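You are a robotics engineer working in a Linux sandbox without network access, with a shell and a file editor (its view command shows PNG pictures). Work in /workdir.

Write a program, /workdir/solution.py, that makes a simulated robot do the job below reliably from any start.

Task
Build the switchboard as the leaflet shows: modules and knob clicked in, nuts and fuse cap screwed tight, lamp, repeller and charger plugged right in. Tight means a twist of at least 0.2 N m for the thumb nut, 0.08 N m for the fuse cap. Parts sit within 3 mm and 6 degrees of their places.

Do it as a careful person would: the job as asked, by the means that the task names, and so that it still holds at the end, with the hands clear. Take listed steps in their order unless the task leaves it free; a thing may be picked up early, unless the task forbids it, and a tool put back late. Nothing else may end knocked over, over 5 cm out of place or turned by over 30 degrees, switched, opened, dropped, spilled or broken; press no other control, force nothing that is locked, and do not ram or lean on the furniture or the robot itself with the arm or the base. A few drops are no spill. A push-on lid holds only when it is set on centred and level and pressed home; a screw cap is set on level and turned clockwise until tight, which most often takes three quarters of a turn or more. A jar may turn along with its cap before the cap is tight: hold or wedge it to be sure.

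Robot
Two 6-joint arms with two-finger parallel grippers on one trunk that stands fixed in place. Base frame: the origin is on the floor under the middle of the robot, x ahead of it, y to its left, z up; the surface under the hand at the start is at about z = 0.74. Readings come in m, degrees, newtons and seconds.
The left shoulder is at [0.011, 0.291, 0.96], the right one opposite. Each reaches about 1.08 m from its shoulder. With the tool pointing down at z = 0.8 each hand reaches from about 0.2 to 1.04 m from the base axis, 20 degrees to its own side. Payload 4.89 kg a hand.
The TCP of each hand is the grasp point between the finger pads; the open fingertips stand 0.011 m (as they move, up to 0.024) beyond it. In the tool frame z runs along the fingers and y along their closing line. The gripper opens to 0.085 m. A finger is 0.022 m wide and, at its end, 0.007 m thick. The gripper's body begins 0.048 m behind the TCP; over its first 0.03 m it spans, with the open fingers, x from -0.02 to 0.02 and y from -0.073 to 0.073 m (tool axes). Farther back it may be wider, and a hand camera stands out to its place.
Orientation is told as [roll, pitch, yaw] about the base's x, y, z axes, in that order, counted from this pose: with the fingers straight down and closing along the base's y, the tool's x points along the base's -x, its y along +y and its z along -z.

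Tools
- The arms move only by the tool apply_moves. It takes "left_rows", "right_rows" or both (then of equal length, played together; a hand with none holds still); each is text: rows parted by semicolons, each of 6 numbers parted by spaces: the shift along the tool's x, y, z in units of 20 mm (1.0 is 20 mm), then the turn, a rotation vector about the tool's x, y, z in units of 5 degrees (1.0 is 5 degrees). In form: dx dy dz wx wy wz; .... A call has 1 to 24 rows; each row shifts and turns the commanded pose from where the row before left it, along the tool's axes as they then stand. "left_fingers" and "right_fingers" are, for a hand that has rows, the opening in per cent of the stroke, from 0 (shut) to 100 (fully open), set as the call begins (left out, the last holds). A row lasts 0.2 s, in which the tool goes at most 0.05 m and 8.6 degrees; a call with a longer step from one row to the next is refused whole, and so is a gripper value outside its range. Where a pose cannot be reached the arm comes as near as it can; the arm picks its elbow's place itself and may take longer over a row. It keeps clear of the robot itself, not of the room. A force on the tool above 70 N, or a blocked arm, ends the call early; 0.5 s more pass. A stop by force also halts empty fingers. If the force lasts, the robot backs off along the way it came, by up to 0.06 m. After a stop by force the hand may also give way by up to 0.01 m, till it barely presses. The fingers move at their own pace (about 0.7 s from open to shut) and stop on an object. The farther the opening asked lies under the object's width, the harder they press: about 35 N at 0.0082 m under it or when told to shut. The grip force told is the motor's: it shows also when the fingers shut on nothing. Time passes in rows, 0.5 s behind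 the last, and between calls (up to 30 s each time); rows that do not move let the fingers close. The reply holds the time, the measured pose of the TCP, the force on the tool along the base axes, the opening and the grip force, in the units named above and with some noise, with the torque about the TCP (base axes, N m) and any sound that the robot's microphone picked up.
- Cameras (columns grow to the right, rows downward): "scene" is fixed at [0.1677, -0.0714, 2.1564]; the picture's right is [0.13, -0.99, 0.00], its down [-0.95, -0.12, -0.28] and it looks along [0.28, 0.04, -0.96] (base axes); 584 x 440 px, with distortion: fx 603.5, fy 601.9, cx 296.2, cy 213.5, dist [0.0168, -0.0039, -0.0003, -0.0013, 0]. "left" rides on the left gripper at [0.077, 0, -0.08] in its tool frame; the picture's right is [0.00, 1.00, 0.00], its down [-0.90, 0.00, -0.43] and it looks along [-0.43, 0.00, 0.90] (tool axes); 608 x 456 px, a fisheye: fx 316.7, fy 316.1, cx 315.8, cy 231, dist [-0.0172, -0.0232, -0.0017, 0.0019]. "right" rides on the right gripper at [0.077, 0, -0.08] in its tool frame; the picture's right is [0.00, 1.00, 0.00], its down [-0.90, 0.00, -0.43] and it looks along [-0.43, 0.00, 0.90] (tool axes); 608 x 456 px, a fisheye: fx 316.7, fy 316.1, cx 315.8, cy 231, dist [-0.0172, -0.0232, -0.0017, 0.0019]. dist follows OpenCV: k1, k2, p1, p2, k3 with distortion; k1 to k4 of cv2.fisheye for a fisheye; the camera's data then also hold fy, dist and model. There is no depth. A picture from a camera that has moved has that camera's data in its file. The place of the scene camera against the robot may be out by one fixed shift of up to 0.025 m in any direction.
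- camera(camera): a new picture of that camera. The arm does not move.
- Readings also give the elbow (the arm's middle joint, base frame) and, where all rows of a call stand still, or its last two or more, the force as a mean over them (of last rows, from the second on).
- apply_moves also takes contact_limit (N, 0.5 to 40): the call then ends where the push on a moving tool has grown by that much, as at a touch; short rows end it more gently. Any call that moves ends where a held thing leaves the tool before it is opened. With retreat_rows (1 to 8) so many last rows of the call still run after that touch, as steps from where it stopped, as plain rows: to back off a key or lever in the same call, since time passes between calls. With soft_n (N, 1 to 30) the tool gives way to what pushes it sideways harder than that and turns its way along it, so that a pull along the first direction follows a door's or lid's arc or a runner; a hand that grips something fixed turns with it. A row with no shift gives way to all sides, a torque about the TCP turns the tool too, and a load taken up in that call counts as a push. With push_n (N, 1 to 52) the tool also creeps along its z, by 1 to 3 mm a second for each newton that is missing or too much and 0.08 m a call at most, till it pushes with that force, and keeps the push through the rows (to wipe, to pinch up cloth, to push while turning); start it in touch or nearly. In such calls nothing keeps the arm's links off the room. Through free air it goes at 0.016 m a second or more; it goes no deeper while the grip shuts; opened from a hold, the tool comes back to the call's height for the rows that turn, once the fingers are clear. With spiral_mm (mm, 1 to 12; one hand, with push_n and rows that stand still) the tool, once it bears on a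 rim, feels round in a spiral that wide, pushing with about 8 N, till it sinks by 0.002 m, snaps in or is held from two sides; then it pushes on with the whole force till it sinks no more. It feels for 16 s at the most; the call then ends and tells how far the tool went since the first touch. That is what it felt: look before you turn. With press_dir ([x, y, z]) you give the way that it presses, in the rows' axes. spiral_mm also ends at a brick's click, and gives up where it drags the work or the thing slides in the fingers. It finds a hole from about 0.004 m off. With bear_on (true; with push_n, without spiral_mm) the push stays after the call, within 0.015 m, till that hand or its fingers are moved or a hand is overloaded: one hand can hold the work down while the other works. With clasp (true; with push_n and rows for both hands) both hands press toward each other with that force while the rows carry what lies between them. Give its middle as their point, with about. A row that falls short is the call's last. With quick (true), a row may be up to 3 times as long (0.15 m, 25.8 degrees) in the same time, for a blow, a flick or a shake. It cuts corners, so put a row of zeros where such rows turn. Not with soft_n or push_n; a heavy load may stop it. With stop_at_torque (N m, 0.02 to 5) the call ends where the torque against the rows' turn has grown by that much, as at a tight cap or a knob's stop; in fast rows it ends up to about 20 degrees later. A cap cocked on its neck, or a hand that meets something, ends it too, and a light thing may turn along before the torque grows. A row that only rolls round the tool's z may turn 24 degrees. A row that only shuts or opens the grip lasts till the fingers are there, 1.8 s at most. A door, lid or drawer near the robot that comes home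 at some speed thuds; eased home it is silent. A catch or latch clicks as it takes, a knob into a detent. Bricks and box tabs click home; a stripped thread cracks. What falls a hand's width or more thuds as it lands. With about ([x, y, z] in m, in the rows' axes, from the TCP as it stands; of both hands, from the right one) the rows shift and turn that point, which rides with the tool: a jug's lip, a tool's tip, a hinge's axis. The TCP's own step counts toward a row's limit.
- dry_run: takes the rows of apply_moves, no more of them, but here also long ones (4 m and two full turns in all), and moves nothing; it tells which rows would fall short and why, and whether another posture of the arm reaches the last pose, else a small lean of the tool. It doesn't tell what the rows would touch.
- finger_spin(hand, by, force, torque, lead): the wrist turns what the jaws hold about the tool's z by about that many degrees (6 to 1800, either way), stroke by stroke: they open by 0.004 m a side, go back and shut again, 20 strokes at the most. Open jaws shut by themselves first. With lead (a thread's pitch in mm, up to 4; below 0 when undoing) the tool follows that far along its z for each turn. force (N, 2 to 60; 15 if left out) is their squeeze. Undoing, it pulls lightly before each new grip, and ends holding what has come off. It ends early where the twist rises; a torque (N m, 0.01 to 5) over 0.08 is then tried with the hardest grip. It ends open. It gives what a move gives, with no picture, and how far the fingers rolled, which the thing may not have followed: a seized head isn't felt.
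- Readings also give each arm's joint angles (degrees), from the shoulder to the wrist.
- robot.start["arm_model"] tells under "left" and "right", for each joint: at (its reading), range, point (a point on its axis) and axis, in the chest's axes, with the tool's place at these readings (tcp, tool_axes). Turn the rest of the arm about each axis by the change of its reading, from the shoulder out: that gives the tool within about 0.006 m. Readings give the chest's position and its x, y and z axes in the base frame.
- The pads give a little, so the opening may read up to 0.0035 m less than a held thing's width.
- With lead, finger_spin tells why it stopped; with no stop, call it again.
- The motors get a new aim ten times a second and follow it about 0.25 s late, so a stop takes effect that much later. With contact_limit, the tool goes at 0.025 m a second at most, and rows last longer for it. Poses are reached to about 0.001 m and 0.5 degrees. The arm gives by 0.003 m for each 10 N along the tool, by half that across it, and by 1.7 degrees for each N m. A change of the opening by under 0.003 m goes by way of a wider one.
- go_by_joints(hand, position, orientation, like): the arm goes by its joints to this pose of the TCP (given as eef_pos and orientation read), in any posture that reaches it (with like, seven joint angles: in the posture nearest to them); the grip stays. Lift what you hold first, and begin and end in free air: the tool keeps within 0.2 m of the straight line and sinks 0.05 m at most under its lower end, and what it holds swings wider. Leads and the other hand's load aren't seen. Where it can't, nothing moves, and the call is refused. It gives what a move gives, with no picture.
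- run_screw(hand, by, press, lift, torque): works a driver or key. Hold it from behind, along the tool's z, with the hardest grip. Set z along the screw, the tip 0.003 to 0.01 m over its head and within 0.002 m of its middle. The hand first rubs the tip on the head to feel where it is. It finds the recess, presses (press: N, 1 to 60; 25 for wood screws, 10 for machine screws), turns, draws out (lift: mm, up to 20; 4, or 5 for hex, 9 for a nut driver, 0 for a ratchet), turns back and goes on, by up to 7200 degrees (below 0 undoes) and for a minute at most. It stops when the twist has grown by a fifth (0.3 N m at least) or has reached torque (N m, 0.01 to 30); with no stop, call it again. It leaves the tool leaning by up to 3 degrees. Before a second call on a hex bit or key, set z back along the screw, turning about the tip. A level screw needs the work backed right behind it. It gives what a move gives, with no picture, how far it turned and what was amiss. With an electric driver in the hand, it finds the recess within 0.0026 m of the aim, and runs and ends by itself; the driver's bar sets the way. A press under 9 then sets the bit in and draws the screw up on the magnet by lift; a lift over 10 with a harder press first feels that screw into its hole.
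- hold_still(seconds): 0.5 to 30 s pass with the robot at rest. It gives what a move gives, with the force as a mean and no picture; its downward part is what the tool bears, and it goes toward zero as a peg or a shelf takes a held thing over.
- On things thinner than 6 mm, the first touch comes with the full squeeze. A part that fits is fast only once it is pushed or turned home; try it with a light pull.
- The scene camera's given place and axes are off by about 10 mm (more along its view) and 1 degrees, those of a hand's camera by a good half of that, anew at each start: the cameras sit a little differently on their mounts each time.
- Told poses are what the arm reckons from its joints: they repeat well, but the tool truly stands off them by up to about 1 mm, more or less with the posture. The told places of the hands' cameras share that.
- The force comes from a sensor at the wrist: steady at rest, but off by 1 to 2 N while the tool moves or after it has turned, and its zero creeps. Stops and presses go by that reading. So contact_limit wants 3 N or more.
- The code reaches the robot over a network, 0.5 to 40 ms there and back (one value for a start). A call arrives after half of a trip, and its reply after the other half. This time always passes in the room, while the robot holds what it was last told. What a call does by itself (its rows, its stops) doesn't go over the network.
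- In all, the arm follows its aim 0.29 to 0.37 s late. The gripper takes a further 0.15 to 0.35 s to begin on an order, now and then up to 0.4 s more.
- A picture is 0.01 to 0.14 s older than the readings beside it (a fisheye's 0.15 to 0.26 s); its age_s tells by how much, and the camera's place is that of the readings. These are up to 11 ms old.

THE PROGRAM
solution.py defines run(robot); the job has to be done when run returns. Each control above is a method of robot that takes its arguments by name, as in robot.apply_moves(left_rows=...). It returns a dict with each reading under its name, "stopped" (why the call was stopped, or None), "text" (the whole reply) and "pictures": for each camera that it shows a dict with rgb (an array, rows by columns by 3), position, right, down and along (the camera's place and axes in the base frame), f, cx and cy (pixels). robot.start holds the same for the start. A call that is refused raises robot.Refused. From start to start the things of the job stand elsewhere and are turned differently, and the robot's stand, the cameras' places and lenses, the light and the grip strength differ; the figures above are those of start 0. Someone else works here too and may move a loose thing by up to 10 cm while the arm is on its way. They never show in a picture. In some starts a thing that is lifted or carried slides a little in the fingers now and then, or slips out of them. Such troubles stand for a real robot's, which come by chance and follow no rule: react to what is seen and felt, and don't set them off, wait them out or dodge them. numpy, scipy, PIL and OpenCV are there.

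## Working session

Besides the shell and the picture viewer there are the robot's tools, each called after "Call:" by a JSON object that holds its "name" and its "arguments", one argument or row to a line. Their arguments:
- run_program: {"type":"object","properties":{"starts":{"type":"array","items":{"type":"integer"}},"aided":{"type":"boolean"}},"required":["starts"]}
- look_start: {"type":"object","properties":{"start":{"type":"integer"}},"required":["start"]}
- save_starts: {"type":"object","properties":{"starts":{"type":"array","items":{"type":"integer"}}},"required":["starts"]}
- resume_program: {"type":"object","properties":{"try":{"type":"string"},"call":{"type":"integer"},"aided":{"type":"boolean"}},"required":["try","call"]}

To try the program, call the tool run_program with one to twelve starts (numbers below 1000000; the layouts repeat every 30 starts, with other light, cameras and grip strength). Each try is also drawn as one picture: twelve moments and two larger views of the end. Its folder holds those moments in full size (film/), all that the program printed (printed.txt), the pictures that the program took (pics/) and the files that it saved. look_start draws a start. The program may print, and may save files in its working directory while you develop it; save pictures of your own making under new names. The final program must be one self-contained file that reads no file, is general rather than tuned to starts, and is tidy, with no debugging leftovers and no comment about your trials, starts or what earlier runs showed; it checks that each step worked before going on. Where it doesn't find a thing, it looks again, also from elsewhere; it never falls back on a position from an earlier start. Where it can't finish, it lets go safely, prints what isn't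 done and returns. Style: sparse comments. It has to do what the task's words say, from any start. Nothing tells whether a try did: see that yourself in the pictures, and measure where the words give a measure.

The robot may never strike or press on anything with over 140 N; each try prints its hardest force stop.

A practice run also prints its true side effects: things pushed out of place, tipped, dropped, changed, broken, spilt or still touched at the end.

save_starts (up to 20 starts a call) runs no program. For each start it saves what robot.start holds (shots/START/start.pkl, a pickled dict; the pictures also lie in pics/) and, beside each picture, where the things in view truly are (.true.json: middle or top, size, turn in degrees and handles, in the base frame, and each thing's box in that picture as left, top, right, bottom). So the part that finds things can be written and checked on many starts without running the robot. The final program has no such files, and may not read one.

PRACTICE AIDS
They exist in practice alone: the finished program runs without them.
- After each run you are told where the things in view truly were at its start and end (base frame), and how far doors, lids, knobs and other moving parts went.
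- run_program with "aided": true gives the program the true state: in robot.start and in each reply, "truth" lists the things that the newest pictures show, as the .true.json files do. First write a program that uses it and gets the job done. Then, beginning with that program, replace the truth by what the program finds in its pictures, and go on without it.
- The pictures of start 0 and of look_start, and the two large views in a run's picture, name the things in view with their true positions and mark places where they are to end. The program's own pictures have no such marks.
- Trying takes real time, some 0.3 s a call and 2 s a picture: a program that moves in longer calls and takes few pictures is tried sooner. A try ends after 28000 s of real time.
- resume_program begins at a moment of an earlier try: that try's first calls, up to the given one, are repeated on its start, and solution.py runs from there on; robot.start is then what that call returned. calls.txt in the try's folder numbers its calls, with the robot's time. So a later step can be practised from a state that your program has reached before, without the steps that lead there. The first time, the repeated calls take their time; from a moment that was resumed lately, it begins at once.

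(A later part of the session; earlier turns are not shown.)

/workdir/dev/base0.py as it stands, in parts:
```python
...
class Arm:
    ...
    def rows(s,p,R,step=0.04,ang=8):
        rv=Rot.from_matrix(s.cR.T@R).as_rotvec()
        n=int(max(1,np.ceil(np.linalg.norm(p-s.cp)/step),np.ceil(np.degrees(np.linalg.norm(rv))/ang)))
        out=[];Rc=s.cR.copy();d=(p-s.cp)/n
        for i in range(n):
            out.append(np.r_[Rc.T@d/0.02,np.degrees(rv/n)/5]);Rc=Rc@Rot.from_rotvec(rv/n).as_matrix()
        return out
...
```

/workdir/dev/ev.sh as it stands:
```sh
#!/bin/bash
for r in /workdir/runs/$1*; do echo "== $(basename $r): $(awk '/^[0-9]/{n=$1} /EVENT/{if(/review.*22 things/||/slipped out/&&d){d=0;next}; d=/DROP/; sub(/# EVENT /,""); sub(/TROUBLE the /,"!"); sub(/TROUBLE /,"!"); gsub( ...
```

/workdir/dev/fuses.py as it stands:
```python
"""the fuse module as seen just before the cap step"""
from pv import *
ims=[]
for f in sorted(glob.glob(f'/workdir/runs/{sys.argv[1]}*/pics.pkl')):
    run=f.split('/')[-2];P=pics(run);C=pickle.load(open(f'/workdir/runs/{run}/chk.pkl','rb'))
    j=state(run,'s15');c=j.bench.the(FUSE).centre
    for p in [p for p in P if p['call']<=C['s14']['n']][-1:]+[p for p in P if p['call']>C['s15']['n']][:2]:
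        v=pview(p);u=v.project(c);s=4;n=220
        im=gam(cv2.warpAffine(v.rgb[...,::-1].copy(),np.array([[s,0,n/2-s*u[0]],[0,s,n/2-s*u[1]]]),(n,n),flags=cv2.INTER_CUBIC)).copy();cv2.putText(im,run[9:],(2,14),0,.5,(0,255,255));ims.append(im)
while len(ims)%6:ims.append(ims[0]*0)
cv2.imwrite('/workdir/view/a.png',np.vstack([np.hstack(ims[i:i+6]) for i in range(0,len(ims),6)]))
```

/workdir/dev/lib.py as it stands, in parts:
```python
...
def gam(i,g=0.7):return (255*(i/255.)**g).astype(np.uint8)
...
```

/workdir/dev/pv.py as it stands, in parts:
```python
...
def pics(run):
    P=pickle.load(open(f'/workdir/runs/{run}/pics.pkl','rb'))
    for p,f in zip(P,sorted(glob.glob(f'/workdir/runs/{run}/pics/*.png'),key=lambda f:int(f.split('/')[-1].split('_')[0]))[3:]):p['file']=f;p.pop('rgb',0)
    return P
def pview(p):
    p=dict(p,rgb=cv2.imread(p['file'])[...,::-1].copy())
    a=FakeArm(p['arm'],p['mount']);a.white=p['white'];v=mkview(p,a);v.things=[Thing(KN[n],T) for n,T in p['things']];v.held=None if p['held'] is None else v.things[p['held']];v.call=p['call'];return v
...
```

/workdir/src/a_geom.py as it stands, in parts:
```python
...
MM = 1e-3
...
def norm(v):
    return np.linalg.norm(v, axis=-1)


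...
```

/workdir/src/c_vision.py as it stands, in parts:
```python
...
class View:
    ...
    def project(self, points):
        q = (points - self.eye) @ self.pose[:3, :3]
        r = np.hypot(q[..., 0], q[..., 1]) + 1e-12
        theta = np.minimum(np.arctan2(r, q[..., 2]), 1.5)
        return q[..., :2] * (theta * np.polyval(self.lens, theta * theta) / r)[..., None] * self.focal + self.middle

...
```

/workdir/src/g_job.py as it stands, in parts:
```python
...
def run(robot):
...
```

Call:
{"name": "run_program", "arguments": {
  "starts": [1002,1003,1005,1007,1009,1011,1012,1016],
  "aided": true
}}

```text
start 1002: the program ran to its end; ended at 2307 s after 933 calls; force stops 0; side effects: none; picture: runs/041_start1002/film.png
truly, at the start (base frame, m): surface box middle [0.681, -0.079, 0.777], turned -83.0 degrees; module grid middle [0.392, 0.0, 0.747], turned -85.0 degrees; cover plate middle [0.678, 0.236, 0.772], turned -91.0 degrees; cartridge fuse middle [0.539, -0.498, 0.76], turned 38.0 degrees; socket module middle [0.688, -0.27, 0.764], turned -90.0 degrees; switch module middle [0.603, -0.255, 0.766], turned -90.0 degrees; switch module middle [0.603, -0.299, 0.766], turned -90.0 degrees; socket module middle [0.688, -0.345, 0.764], turned -90.0 degrees; fuse module middle [0.603, -0.343, 0.77], turned -90.0 degrees; pilot module middle [0.622, -0.395, 0.765], turned 132.0 degrees; dimmer module middle [0.573, -0.46, 0.771], turned 80.0 degrees; switch module middle [0.442, -0.552, 0.758], turned 24.0 degrees; socket module middle [0.688, -0.42, 0.764], turned -90.0 degrees; thumb nut middle [0.535, -0.273, 0.755], turned -59.0 degrees; thumb nut middle [0.441, -0.26, 0.747], turned 175.0 degrees; fuse cap middle [0.426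, -0.331, 0.752], turned -176.0 degrees
truly, at the end (base frame, m): surface box middle [0.681, -0.08, 0.777], turned -83.0 degrees; module grid middle [0.681, -0.08, 0.792], turned -83.0 degrees; cover plate middle [0.681, -0.081, 0.81], turned -83.0 degrees; socket module middle [0.708, -0.028, 0.794], turned -83.0 degrees; switch module middle [0.716, -0.088, 0.795], turned -83.0 degrees; switch module middle [0.713, -0.064, 0.795], turned 98.0 degrees; socket module middle [0.72, -0.124, 0.794], turned -83.0 degrees; fuse module middle [0.641, -0.025, 0.8], turned -83.0 degrees; pilot module middle [0.645, -0.048, 0.794], turned -83.0 degrees; dimmer module middle [0.648, -0.072, 0.8], turned -83.0 degrees; switch module middle [0.651, -0.096, 0.795], turned -83.0 degrees; socket module middle [0.655, -0.132, 0.794], turned -83.0 degrees; thumb nut middle [0.67, 0.009, 0.812], turned -86.0 degrees; thumb nut middle [0.692, -0.17, 0.812], turned 96.0 degrees; fuse cap middle [0.641, -0.025, 0.827], turned -177.0 degrees; dimmer knob middle [0.648, -0.072, 0.821], turned 175.0 degrees
All parts are fitted.
calls 933 pics 247 real 3006 cpu 195 49 events MB 407

start 1003: the program ran to its end; ended at 2024 s after 814 calls; force stops 0; side effects: none; picture: runs/041_start1003/film.png
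truly, at the start (base frame, m): surface box middle [0.46, 0.076, 0.777], turned -1.0 degrees; module grid middle [0.481, 0.344, 0.756], turned -162.0 degrees; cover plate middle [0.719, 0.349, 0.772], turned -93.0 degrees; cartridge fuse middle [0.477, -0.443, 0.752], turned -154.0 degrees; socket module middle [0.688, -0.17, 0.764], turned -90.0 degrees; switch module middle [0.549, -0.12, 0.765], turned 167.0 degrees; switch module middle [0.603, -0.199, 0.766], turned -90.0 degrees; socket module middle [0.688, -0.245, 0.764], turned -90.0 degrees; fuse module middle [0.603, -0.243, 0.77], turned -90.0 degrees; pilot module middle [0.603, -0.287, 0.765], turned -90.0 degrees; dimmer module middle [0.61, -0.351, 0.771], turned -84.0 degrees; switch module middle [0.607, -0.43, 0.758], turned -93.0 degrees; socket module middle [0.688, -0.32, 0.764], turned -90.0 degrees; thumb nut middle [0.412, -0.237, 0.747], turned 132.0 degrees; thumb nut middle [0.523, -0.225, 0.755], turned -90.0 degrees; fuse cap middle [0.387, -0.182, 0.752], turned -19.0 degrees
truly, at the end (base frame, m): surface box middle [0.46, 0.075, 0.777], turned -1.0 degrees; module grid middle [0.461, 0.074, 0.792], turned -1.0 degrees; cover plate middle [0.46, 0.075, 0.81], turned 179.0 degrees; cartridge fuse middle [0.4, 0.043, 0.823], turned 88.0 degrees; socket module middle [0.414, 0.108, 0.794], turned -1.0 degrees; switch module middle [0.472, 0.041, 0.795], turned 179.0 degrees; switch module middle [0.45, 0.107, 0.795], turned 178.0 degrees; socket module middle [0.51, 0.106, 0.794], turned -1.0 degrees; fuse module middle [0.4, 0.043, 0.8], turned 179.0 degrees; pilot module middle [0.424, 0.042, 0.794], turned -1.0 degrees; dimmer module middle [0.448, 0.041, 0.8], turned -1.0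 degrees; switch module middle [0.474, 0.107, 0.795], turned -2.0 degrees; socket module middle [0.508, 0.04, 0.794], turned -1.0 degrees; thumb nut middle [0.55, 0.073, 0.812], turned 87.0 degrees; thumb nut middle [0.37, 0.077, 0.812], turned -129.0 degrees; fuse cap middle [0.4, 0.043, 0.827], turned 41.0 degrees
All parts are fitted.
calls 814 pics 218 real 2650 cpu 123 38 events MB 409

start 1005: the program ran to its end; ended at 2110 s after 825 calls; force stops 0; side effects: none; picture: runs/041_start1005/film.png
truly, at the start (base frame, m): surface box middle [0.615, 0.058, 0.777], turned -4.0 degrees; module grid middle [0.486, 0.367, 0.758], turned 50.0 degrees; cover plate middle [0.709, 0.342, 0.772], turned -95.0 degrees; cartridge fuse middle [0.66, -0.451, 0.752], turned -8.0 degrees; socket module middle [0.683, -0.158, 0.764], turned -60.0 degrees; switch module middle [0.599, -0.114, 0.763], turned 10.0 degrees; switch module middle [0.603, -0.199, 0.766], turned -90.0 degrees; socket module middle [0.701, -0.254, 0.764], turned -93.0 degrees; fuse module middle [0.603, -0.243, 0.77], turned -90.0 degrees; pilot module middle [0.603, -0.287, 0.765], turned -90.0 degrees; dimmer module middle [0.603, -0.331, 0.771], turned -90.0 degrees; switch module middle [0.653, -0.507, 0.758], turned -99.0 degrees; socket module middle [0.686, -0.342, 0.764], turned -127.0 degrees; thumb nut middle [0.526, -0.187, 0.755], turned 146.0 degrees; thumb nut middle [0.502, -0.239, 0.755], turned 61.0 degrees; fuse cap middle [0.516, -0.345, 0.76], turned 143.0 degrees
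truly, at the end (base frame, m): surface box middle [0.614, 0.056, 0.777], turned -4.0 degrees; module grid middle [0.615, 0.055, 0.792], turned -4.0 degrees; cover plate middle [0.615, 0.055, 0.81], turned 176.0 degrees; cartridge fuse middle [0.553, 0.026, 0.823], turned 142.0 degrees; socket module middle [0.57, 0.092, 0.794], turned -4.0 degrees; switch module middle [0.605, 0.089, 0.795], turned -4.0 degrees; switch module middle [0.629, 0.088, 0.795], turned 176.0 degrees; socket module middle [0.665, 0.085, 0.794], turned -4.0 degrees; fuse module middle [0.553, 0.026, 0.8], turned 178.0 degrees; pilot module middle [0.577, 0.025, 0.794], turned 177.0 degrees; dimmer module middle [0.601, 0.024, 0.8], turned -4.0 degrees; switch module middle [0.625, 0.021, 0.795], turned 176.0 degrees; socket module middle [0.661, 0.019, 0.794], turned 176.0 degrees; thumb nut middle [0.525, 0.062, 0.812], turned 71.0 degrees; thumb nut middle [0.704, 0.05, 0.812], turned 17.0 degrees; fuse cap middle [0.553, 0.026, 0.827], turned -155.0 degrees
All parts are fitted.
calls 825 pics 221 real 2804 cpu 129 36 events MB 407

start 1007: the program ran to its end; ended at 1986 s after 821 calls; force stops 0; side effects: none; picture: runs/041_start1007/film.png
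truly, at the start (base frame, m): surface box middle [0.527, 0.034, 0.777], turned 13.0 degrees; module grid middle [0.541, 0.355, 0.759], turned -102.0 degrees; cover plate middle [0.702, 0.321, 0.772], turned -102.0 degrees; cartridge fuse middle [0.481, -0.408, 0.752], turned -177.0 degrees; socket module middle [0.688, -0.17, 0.764], turned -90.0 degrees; switch module middle [0.603, -0.155, 0.766], turned -90.0 degrees; switch module middle [0.603, -0.199, 0.766], turned -90.0 degrees; socket module middle [0.688, -0.245, 0.764], turned -90.0 degrees; fuse module middle [0.603, -0.243, 0.77], turned -90.0 degrees; pilot module middle [0.603, -0.287, 0.765], turned -90.0 degrees; dimmer module middle [0.551, -0.353, 0.771], turned -51.0 degrees; switch module middle [0.599, -0.427, 0.758], turned 109.0 degrees; socket module middle [0.688, -0.32, 0.764], turned -90.0 degrees; thumb nut middle [0.49, -0.131, 0.755], turned 97.0 degrees; thumb nut middle [0.523, -0.225, 0.755], turned -90.0 degrees; fuse cap middle [0.492, -0.314, 0.76], turned -1.0 degrees
truly, at the end (base frame, m): surface box middle [0.527, 0.035, 0.777], turned 13.0 degrees; module grid middle [0.527, 0.035, 0.792], turned 13.0 degrees; cover plate middle [0.528, 0.036, 0.81], turned -167.0 degrees; socket module middle [0.473, 0.057, 0.794], turned 13.0 degrees; switch module middle [0.546, 0.006, 0.795], turned -167.0 degrees; switch module middle [0.508, 0.065, 0.795], turned -167.0 degrees; socket module middle [0.566, 0.078, 0.794], turned 13.0 degrees; fuse module middle [0.476, -0.01, 0.8], turned -166.0 degrees; pilot module middle [0.499, -0.004, 0.794], turned -167.0 degrees; dimmer module middle [0.522, 0.001, 0.8], turned 13.0 degrees; switch module middle [0.531, 0.07, 0.795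], turned -167.0 degrees; socket module middle [0.581, 0.014, 0.794], turned 13.0 degrees; thumb nut middle [0.615, 0.055, 0.812], turned 23.0 degrees; thumb nut middle [0.439, 0.015, 0.812], turned 167.0 degrees; fuse cap middle [0.476, -0.01, 0.827], turned 0.0 degrees; dimmer knob middle [0.522, 0.001, 0.821], turned -166.0 degrees
All parts are fitted.
calls 821 pics 217 real 2676 cpu 134 34 events MB 407

start 1009: the program ran to its end; ended at 2241 s after 902 calls; force stops 0; side effects: none; picture: runs/041_start1009/film.png
truly, at the start (base frame, m): surface box middle [0.607, 0.035, 0.777], turned -150.0 degrees; module grid middle [0.526, 0.36, 0.755], turned 36.0 degrees; cover plate middle [0.772, 0.346, 0.772], turned -88.0 degrees; cartridge fuse middle [0.56, -0.485, 0.752], turned -94.0 degrees; socket module middle [0.738, -0.17, 0.764], turned -90.0 degrees; switch module middle [0.653, -0.155, 0.766], turned -90.0 degrees; switch module middle [0.653, -0.199, 0.766], turned -90.0 degrees; socket module middle [0.738, -0.245, 0.764], turned -90.0 degrees; fuse module middle [0.653, -0.243, 0.77], turned -90.0 degrees; pilot module middle [0.653, -0.287, 0.765], turned -90.0 degrees; dimmer module middle [0.643, -0.344, 0.771], turned -157.0 degrees; switch module middle [0.653, -0.489, 0.758], turned -174.0 degrees; socket module middle [0.769, -0.363, 0.764], turned -106.0 degrees; thumb nut middle [0.534, -0.147, 0.755], turned 135.0 degrees; thumb nut middle [0.537, -0.215, 0.755], turned 177.0 degrees; fuse cap middle [0.59, -0.363, 0.76], turned -147.0 degrees
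truly, at the end (base frame, m): surface box middle [0.603, 0.036, 0.777], turned -150.0 degrees; module grid middle [0.603, 0.036, 0.792], turned -151.0 degrees; cover plate middle [0.602, 0.036, 0.81], turned -151.0 degrees; socket module middle [0.661, 0.031, 0.794], turned -151.0 degrees; switch module middle [0.609, 0.001, 0.795], turned -151.0 degrees; switch module middle [0.63, 0.013, 0.796], turned -151.0 degrees; socket module middle [0.578, -0.017, 0.794], turned -151.0 degrees; fuse module middle [0.639, 0.094, 0.8], turned -150.0 degrees; pilot module middle [0.618, 0.082, 0.795], turned -150.0 degrees; dimmer module middle [0.598, 0.07, 0.8], turned -150.0 degrees; switch module middle [0.576, 0.059, 0.795], turned 29.0 degrees; socket module middle [0.545, 0.041, 0.794], turned -151.0 degrees; thumb nut middle [0.524, -0.009, 0.812], turned 137.0 degrees; thumb nut middle [0.681, 0.08, 0.812], turned 124.0 degrees; fuse cap middle [0.639, 0.094, 0.827], turned -55.0 degrees; dimmer knob middle [0.598, 0.07, 0.821], turned 126.0 degrees
All parts are fitted.
calls 902 pics 239 real 2918 cpu 177 47 events MB 409

start 1011: the program ran to its end; ended at 2378 s after 882 calls; force stops 0; side effects: none; picture: runs/041_start1011/film.png
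truly, at the start (base frame, m): surface box middle [0.579, -0.014, 0.777], turned -24.0 degrees; module grid middle [0.482, 0.345, 0.756], turned -152.0 degrees; cover plate middle [0.687, 0.319, 0.772], turned -93.0 degrees; cartridge fuse middle [0.41, -0.474, 0.752], turned 75.0 degrees; socket module middle [0.688, -0.199, 0.764], turned -134.0 degrees; switch module middle [0.608, -0.193, 0.766], turned 4.0 degrees; switch module middle [0.603, -0.249, 0.766], turned -90.0 degrees; socket module middle [0.688, -0.295, 0.764], turned -90.0 degrees; fuse module middle [0.603, -0.293, 0.77], turned -90.0 degrees; pilot module middle [0.603, -0.337, 0.765], turned -90.0 degrees; dimmer module middle [0.626, -0.38, 0.771], turned -89.0 degrees; switch module middle [0.596, -0.49, 0.758], turned -64.0 degrees; socket module middle [0.688, -0.37, 0.764], turned -90.0 degrees; thumb nut middle [0.426, -0.179, 0.747], turned 30.0 degrees; thumb nut middle [0.505, -0.293, 0.755], turned 76.0 degrees; fuse cap middle [0.523, -0.365, 0.76], turned -90.0 degrees
truly, at the end (base frame, m): surface box middle [0.579, -0.016, 0.777], turned -24.0 degrees; module grid middle [0.579, -0.017, 0.792], turned -24.0 degrees; cover plate middle [0.579, -0.017, 0.81], turned 156.0 degrees; cartridge fuse middle [0.526, -0.018, 0.814], turned 12.0 degrees; socket module middle [0.549, 0.033, 0.794], turned -24.0 degrees; switch module middle [0.604, 0.009, 0.795], turned -24.0 degrees; switch module middle [0.577, -0.052, 0.795], turned 156.0 degrees; socket module middle [0.636, -0.006, 0.794], turned -24.0 degrees; fuse module middle [0.511, -0.023, 0.799], turned -25.0 degrees; pilot module middle [0.533, -0.033, 0.794], turned -24.0 degrees; dimmer module middle [0.555, -0.043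, 0.8], turned -24.0 degrees; switch module middle [0.582, 0.018, 0.795], turned 157.0 degrees; socket module middle [0.61, -0.067, 0.794], turned -24.0 degrees; thumb nut middle [0.496, 0.02, 0.812], turned -32.0 degrees; thumb nut middle [0.661, -0.053, 0.812], turned -18.0 degrees; fuse cap middle [0.523, -0.365, 0.76], turned -90.0 degrees
Stopped: the fuse cannot be taken
Not fitted: fuse, knob, fuse cap, charger, repeller, lamp
calls 882 pics 269 real 3010 cpu 392 79 events MB 404

start 1012: the program ran to its end; ended at 2538 s after 1044 calls; force stops 0; side effects: none; picture: runs/041_start1012/film.png
truly, at the start (base frame, m): surface box middle [0.587, 0.034, 0.777], turned 18.0 degrees; module grid middle [0.522, 0.346, 0.754], turned 176.0 degrees; cover plate middle [0.775, 0.335, 0.772], turned -90.0 degrees; cartridge fuse middle [0.536, -0.368, 0.76], turned -8.0 degrees; socket module middle [0.724, -0.163, 0.764], turned -11.0 degrees; switch module middle [0.632, -0.144, 0.766], turned -50.0 degrees; switch module middle [0.653, -0.199, 0.766], turned -90.0 degrees; socket module middle [0.721, -0.241, 0.764], turned -136.0 degrees; fuse module middle [0.653, -0.243, 0.77], turned -90.0 degrees; pilot module middle [0.594, -0.298, 0.765], turned 134.0 degrees; dimmer module middle [0.637, -0.349, 0.771], turned 83.0 degrees; switch module middle [0.69, -0.453, 0.758], turned -2.0 degrees; socket module middle [0.738, -0.32, 0.764], turned -90.0 degrees; thumb nut middle [0.419, -0.134, 0.747], turned -150.0 degrees; thumb nut middle [0.509, -0.181, 0.747], turned -137.0 degrees; fuse cap middle [0.379, -0.266, 0.752], turned -113.0 degrees
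truly, at the end (base frame, m): surface box middle [0.586, 0.034, 0.777], turned 18.0 degrees; module grid middle [0.586, 0.034, 0.792], turned 18.0 degrees; cover plate middle [0.586, 0.034, 0.81], turned -162.0 degrees; socket module middle [0.53, 0.05, 0.794], turned 18.0 degrees; switch module middle [0.587, 0.07, 0.795], turned -162.0 degrees; switch module middle [0.564, 0.062, 0.795], turned 18.0 degrees; socket module middle [0.621, 0.08, 0.794], turned -162.0 degrees; fuse module middle [0.539, -0.016, 0.8], turned 20.0 degrees; pilot module middle [0.562, -0.008, 0.794], turned -162.0 degrees; dimmer module middle [0.585, -0.001, 0.8], turned 18.0 degrees; switch module middle [0.608, 0.006, 0.795], turned 18.0 degrees; socket module middle [0.642, 0.018, 0.794], turned 18.0 degrees; thumb nut middle [0.5, 0.006, 0.812], turned 158.0 degrees; thumb nut middle [0.671, 0.062, 0.812], turned 45.0 degrees; fuse cap middle [0.539, -0.016, 0.827], turned -111.0 degrees; dimmer knob middle [0.585, -0.001, 0.821], turned -15.0 degrees
All parts are fitted.
calls 1044 pics 272 real 3136 cpu 213 56 events MB 405

start 1016: the program ran to its end; ended at 1939 s after 766 calls; force stops 0; side effects: none; picture: runs/041_start1016/film.png
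truly, at the start (base frame, m): surface box middle [0.574, -0.078, 0.777], turned 12.0 degrees; module grid middle [0.482, 0.252, 0.756], turned 6.0 degrees; cover plate middle [0.711, 0.194, 0.772], turned -97.0 degrees; cartridge fuse middle [0.542, -0.451, 0.76], turned 57.0 degrees; socket module middle [0.677, -0.249, 0.764], turned 76.0 degrees; switch module middle [0.603, -0.255, 0.766], turned -90.0 degrees; switch module middle [0.603, -0.299, 0.766], turned -90.0 degrees; socket module middle [0.688, -0.345, 0.764], turned -90.0 degrees; fuse module middle [0.603, -0.343, 0.77], turned -90.0 degrees; pilot module middle [0.603, -0.387, 0.765], turned -90.0 degrees; dimmer module middle [0.603, -0.431, 0.771], turned -90.0 degrees; switch module middle [0.594, -0.481, 0.766], turned -144.0 degrees; socket module middle [0.688, -0.42, 0.764], turned -90.0 degrees; thumb nut middle [0.392, -0.306, 0.747], turned 95.0 degrees; thumb nut middle [0.523, -0.325, 0.755], turned -90.0 degrees; fuse cap middle [0.485, -0.389, 0.76], turned 111.0 degrees
truly, at the end (base frame, m): surface box middle [0.572, -0.079, 0.777], turned 12.0 degrees; module grid middle [0.572, -0.079, 0.792], turned 12.0 degrees; cover plate middle [0.572, -0.079, 0.81], turned 12.0 degrees; cartridge fuse middle [0.52, -0.125, 0.822], turned 72.0 degrees; socket module middle [0.518, -0.057, 0.794], turned 12.0 degrees; switch module middle [0.59, -0.109, 0.795], turned -168.0 degrees; switch module middle [0.553, -0.05, 0.796], turned 12.0 degrees; socket module middle [0.612, -0.037, 0.794], turned 12.0 degrees; fuse module middle [0.52, -0.124, 0.799], turned 12.0 degrees; pilot module middle [0.543, -0.119, 0.794], turned 12.0 degrees; dimmer module middle [0.567, -0.114, 0.801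], turned 12.0 degrees; switch module middle [0.577, -0.044, 0.795], turned -168.0 degrees; socket module middle [0.626, -0.102, 0.794], turned -168.0 degrees; thumb nut middle [0.66, -0.06, 0.812], turned 35.0 degrees; thumb nut middle [0.485, -0.099, 0.812], turned -112.0 degrees; fuse cap middle [0.485, -0.389, 0.76], turned 111.0 degrees
thrice
calls 766 pics 238 real 2320 cpu 161 70 events MB 406
```

```bash
cd /workdir; dev/ev.sh 041 2500 | sed -E 's/[0-9]+:box [^;]*; //g' | cut -c1-1000
```

```text
== 041_start1002: 77:DROP white socket; 241:DROP switch; 255:rev 21; 259:rev 21; 263:rev 21; 267:rev 21; 275:detour switch; 479:DROP nut; 546:DROP fuse; 575:!fingers missed the fuse; 588:!fingers missed the fuse; 621:detour knob; 647:DROP knob; 729:detour charger; 754:DROP charger; 813:DROP repeller; 835:detour repeller; 888:DROP lamp; 
== 041_start1003: 52:DROP grid; 66:rev 21; 70:rev 21; 119:!red socket slipped out; 216:detour switch; 323:DROP pilot light; 345:detour pilot light; 397:DROP dimmer; 556:DROP fuse; 612:DROP knob; 658:prod knob -> 10; 709:DROP charger; 756:prod charger -> 11; 
== 041_start1005: 198:detour switch; 276:DROP pilot light; 298:detour pilot light; 378:DROP cover; 436:DROP nut; 538:DROP fuse; 561:gone fuse; 594:detour knob; 670:detour charger; 722:DROP repeller; 780:DROP lamp; 
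== 041_start1007: 77:DROP white socket; 159:DROP black socket; 181:detour black socket; 198:detour black socket; 266:detour switch; 425:DROP cover; 483:DROP nut; 549:DROP nut; 694:detour charger; 746:DROP repeller; 
== 041_start1009: 104:DROP red socket; 230:detour switch; 254:DROP switch; 276:detour switch; 378:DROP dimmer; 400:detour dimmer; 516:DROP nut; 577:DROP fuse; 697:DROP charger; 720:detour charger; 759:prod charger -> 11; 759:does not sit charger; 780:DROP repeller; 838:DROP lamp; 860:detour lamp; 
== 041_start1011: 76:!white socket slipped out; 239:DROP switch; 296:DROP fuse module; 310:rev 21; 314:rev 21; 318:rev 21; 322:rev 21; 330:detour fuse module; 434:!cover slipped out; 489:DROP nut; 511:detour nut; 535:!nut slipped out; 609:!nut slipped out; 671:DROP fuse; 693:detour fuse FAILS; 697:!fuse cannot be taken; 708:detour fuse FAILS; 712:!fuse cannot be taken; 723:detour fuse FAILS; 727:!fuse cannot be taken; 738:detour fuse FAILS; 742:!fuse cannot be taken; 753:detour fuse FAILS; 757:!fuse cannot be taken; 768:detour fuse FAILS; 772:!fuse cannot be taken; 783:detour fuse FAILS; 787:!fuse cannot be taken; 798:detour fuse FAILS; 802:!fuse cannot be taken; 813:detour fuse FAILS; 817:!fuse cannot be taken; 828:detour fuse FAILS; 832:!fuse cannot be taken; 843:detour fuse FAILS; 847:!fuse cannot be taken; 858:detour fuse FAILS; 862:!fuse cannot be taken; 873:detour fuse FAILS; 877:!fuse cannot be taken; 
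== 041_start1012: 77:!white socket slipped out; 183:DROP switch; 205:detour switch; 257:DROP switch; 279:detour switch; 323:detour switch; 347:DROP switch; 486:DROP cover; 581:DROP nut; 603:detour nut FAILS; 623:detour nut; 639:detour nut; 717:detour knob; 741:DROP knob; 763:detour knob; 771:!knob slipped out; 790:detour knob; 811:detour knob; 886:detour charger; 930:detour repeller; 981:DROP lamp; 1003:detour lamp; 
== 041_start1016: 76:DROP white socket; 131:DROP red socket; 159:prod red socket -> 2; 175:DROP black socket; 197:detour black socket; 214:detour black socket; 318:DROP switch; 369:!fuse module has moved; 376:gone fuse module; 443:DROP dimmer; 500:DROP cover; 535:no entry cover; 637:DROP fuse; 659:gone fuse; 663:rev 21; 671:gone fuse; 675:rev 21; 683:gone fuse; 687:rev 21; 691:rev 21; 695:rev 21; 703:gone fuse; 707:rev 21; 711:rev 21; 715:rev 21; 723:gone fuse; 727:rev 21; 731:rev 21; 735:rev 21; 743:gone fuse; 751:gone fuse; 755:rev 21; 759:rev 21; 763:rev 21; 763:!fuse is not to be found; 
```

```bash
cd /workdir && for r in 1016 1005 1002 1011; do echo == $r; grep -E "study fuse |grip fuse|plan |EVENT|STEP" runs/041_start$r/log.txt | sed -n '/DROP fuse at/,/STEP 14/p' | grep -v -E "review|STEP" | cut -c1-150 | head -19; done; python dev/pv.py 041_start1016 2 178z 179z
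```

```text
== 1016
# EVENT DROP fuse at -59.1 -33.2 92.9
# EVENT TROUBLE the fuse slipped out
# EVENT on box [178, 179] -68.4 -25.1 91.9 119.9 1.8 43.1 s57 l49
#  refine study fuse [184, 185] -2.4 0.8 -2.7 3.1 7.4 -0.9 s0.39 l0.60
# EVENT gone fuse
#  refine study fuse [190, 191] 3.2 1.7 -3.8 0.2 -3.5 0.3 s0.19 l0.03
# EVENT gone fuse
#  refine study fuse [196, 197] 3.6 -1.3 0.5 -0.4 -18.9 -2.4 s0.38 l0.62
# EVENT gone fuse
#  refine study fuse [206, 207] -5.4 -0.1 5.5 -2.4 3.0 1.1 s0.28 l0.15
# EVENT gone fuse
#  refine study fuse [216, 217] 1.4 0.2 1.1 1.2 -9.2 -2.6 s0.34 l0.15
# EVENT gone fuse
#  refine study fuse [226, 227] -0.5 1.3 0.1 -9.4 7.4 -1.8 s0.24 l0.15
# EVENT gone fuse
#  refine study fuse [230, 231] -1.1 -0.5 1.4 2.9 3.6 -0.6 s0.35 l0.04
# EVENT gone fuse
# EVENT TROUBLE the fuse is not to be found
== 1005
# EVENT DROP fuse at -12.1 -198.3 121.0
# EVENT TROUBLE the fuse slipped out
# EVENT on box [145, 146] -35.6 -197.0 12.6 67.4 -3.4 91.4 s63 l85
#  refine study fuse [151, 152] 0.1 2.9 -1.8 -1.0 -8.9 0.3 s0.51 l0.32
# EVENT gone fuse
#  refine study fuse [155, 156] -1.4 0.8 -0.3 2.2 2.3 0.2 s0.79 l0.88
#  study fuse 567.2 -145.7 751.5 -180.0 -90.0 5.6
#  plan ('cost 2.39 lean 60 w6.3 slack 6/3', '23.7 -0.0 26.2 180.0 60.0 -0.0', '552.8 26.6 815.7 -0.3 0.1 -154.0')
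#  refine grip fuse [157] 0.4 0.7 0.2 2.7 -0.0 0.0 s0.75 l0.75
#  refine grip fuse [155, 156, 157, 157] 0.9 0.6 0.0 2.4 -1.1 0.2 s0.76 l0.82
== 1002
# EVENT DROP fuse at -5.6 -52.1 119.6
# EVENT TROUBLE the fuse slipped out
# EVENT on box [148, 149] -50.3 -116.0 2.0 105.8 -22.2 119.0 s73 l90
#  refine study fuse [154, 155] 0.9 1.9 -0.1 9.3 3.0 -0.2 s0.72 l0.81
#  study fuse 576.8 -61.1 737.4 -0.0 -67.9 -41.3
#  plan ('cost 2.04 lean 40 w6.3 slack 4/3', '18.2 0.0 34.2 180.0 -40.0 180.0', '640.7 -25.5 816.1 -0.2 0.5 7.0')
#  refine grip fuse [156] 0.5 -2.0 -1.9 -2.9 1.2 -1.2 s0.72 l0.92
#  refine grip fuse [154, 155, 156, 156] 0.7 -1.7 -0.6 -1.9 1.7 5.5 s0.70 l0.91
# EVENT TROUBLE the fingers missed the fuse
#  refine study fuse [157, 158] -1.9 3.2 -1.6 -0.1 -2.4 -0.5 s0.78 l0.89
#  study fuse 579.0 -61.0 737.5 -0.0 -68.8 -43.7
#  plan ('cost 2.91 lean 40 w6.3 slack 4/3', '16.3 0.0 39.9 180.0 -40.0 180.0', '640.7 -25.5 816.1 -0.2 0.5 7.0')
#  refine grip fuse [159] 0.3 -1.8 -1.9 -2.8 1.6 -1.1 s0.71 l0.92
#  refine grip fuse [157, 158, 159, 159] 0.3 -1.9 -0.7 -4.8 -2.6 -1.9 s0.68 l0.97
# EVENT TROUBLE the fingers missed the fuse
#  refine study fuse [160, 161] 0.4 -2.6 -1.2 4.4 -8.1 -5.0 s0.68 l0.90
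#  study fuse 577.1 -65.5 739.6 -0.0 -79.8 -45.1
#  plan ('cost 3.14 lean 50 w6.3 slack 2.5/3', '21.7 0.0 30.7 180.0 -50.0 180.0', '640.7 -25.5 816.1 -0.4 0.3 -23.0')
#  refine grip fuse [162] -0.2 -2.6 0.9 -6.3 -1.4 -0.8 s0.71 l0.80
== 1011
# EVENT DROP fuse at -61.7 -33.6 106.4
# EVENT TROUBLE the fuse slipped out
# EVENT on box [187, 188] -56.4 -13.6 72.7 82.9 -5.4 45.2 s70 l90
#  refine study fuse [193, 194] 0.9 -0.0 0.0 1.8 -0.8 1.7 s0.66 l0.60
#  study fuse 522.8 -6.3 814.0 -0.0 -90.0 110.3
#  plan None
#  plan None
#  plan None
# EVENT detour fuse FAILS
#  refine study fuse [195, 196] -0.8 0.2 -0.1 -0.5 4.0 -3.9 s0.71 l0.60
#  study fuse 522.5 -6.2 814.1 -0.0 -90.0 110.0
#  plan None
#  plan None
# EVENT TROUBLE the fuse cannot be taken
# EVENT on box [197, 198] -56.4 -13.6 73.0 82.8 2.6 44.3 s65 l90
#  refine study fuse [199, 200] 0.2 -0.0 -0.1 1.8 0.2 -1.3 s0.71 l0.60
#  study fuse 522.3 -6.4 814.2 -0.0 -90.0 110.6
#  plan None
#  plan None
```

```bash
cd /workdir && cat > dev/spot.py <<'E'
"""spot.py size 'run x y z pic pic..' ... : crops round a point (mm)"""
from pv import *
n=int(sys.argv[1]);rows=[]
for a in sys.argv[2:]:
    run,*r=a.split();P=pics(run);c=np.array(r[:3],float)*MM;ims=[]
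    for i in r[3:]:
        v=pview(P[int(i)]);u=v.project(c);s=n/(.08*v.focal[0]/norm(c-v.eye))
        im=gam(cv2.warpAffine(v.rgb[...,::-1].copy(),np.array([[s,0,n/2-s*u[0]],[0,s,n/2-s*u[1]]]),(n,n),flags=cv2.INTER_CUBIC)).copy();cv2.putText(im,run[9:]+':'+i,(2,14),0,.5,(0,255,255));ims.append(im)
    rows.append(np.hstack(ims))
cv2.imwrite('/workdir/view/a.png',np.vstack(rows))
E
python dev/spot.py 260 '041_start1016 520 -125 822 178 179 184 185' '041_start1002 568 -58 743 148 154 155 156' '041_start1011 526 -18 814 187 188 193 194'
```

```text
(no output)
```

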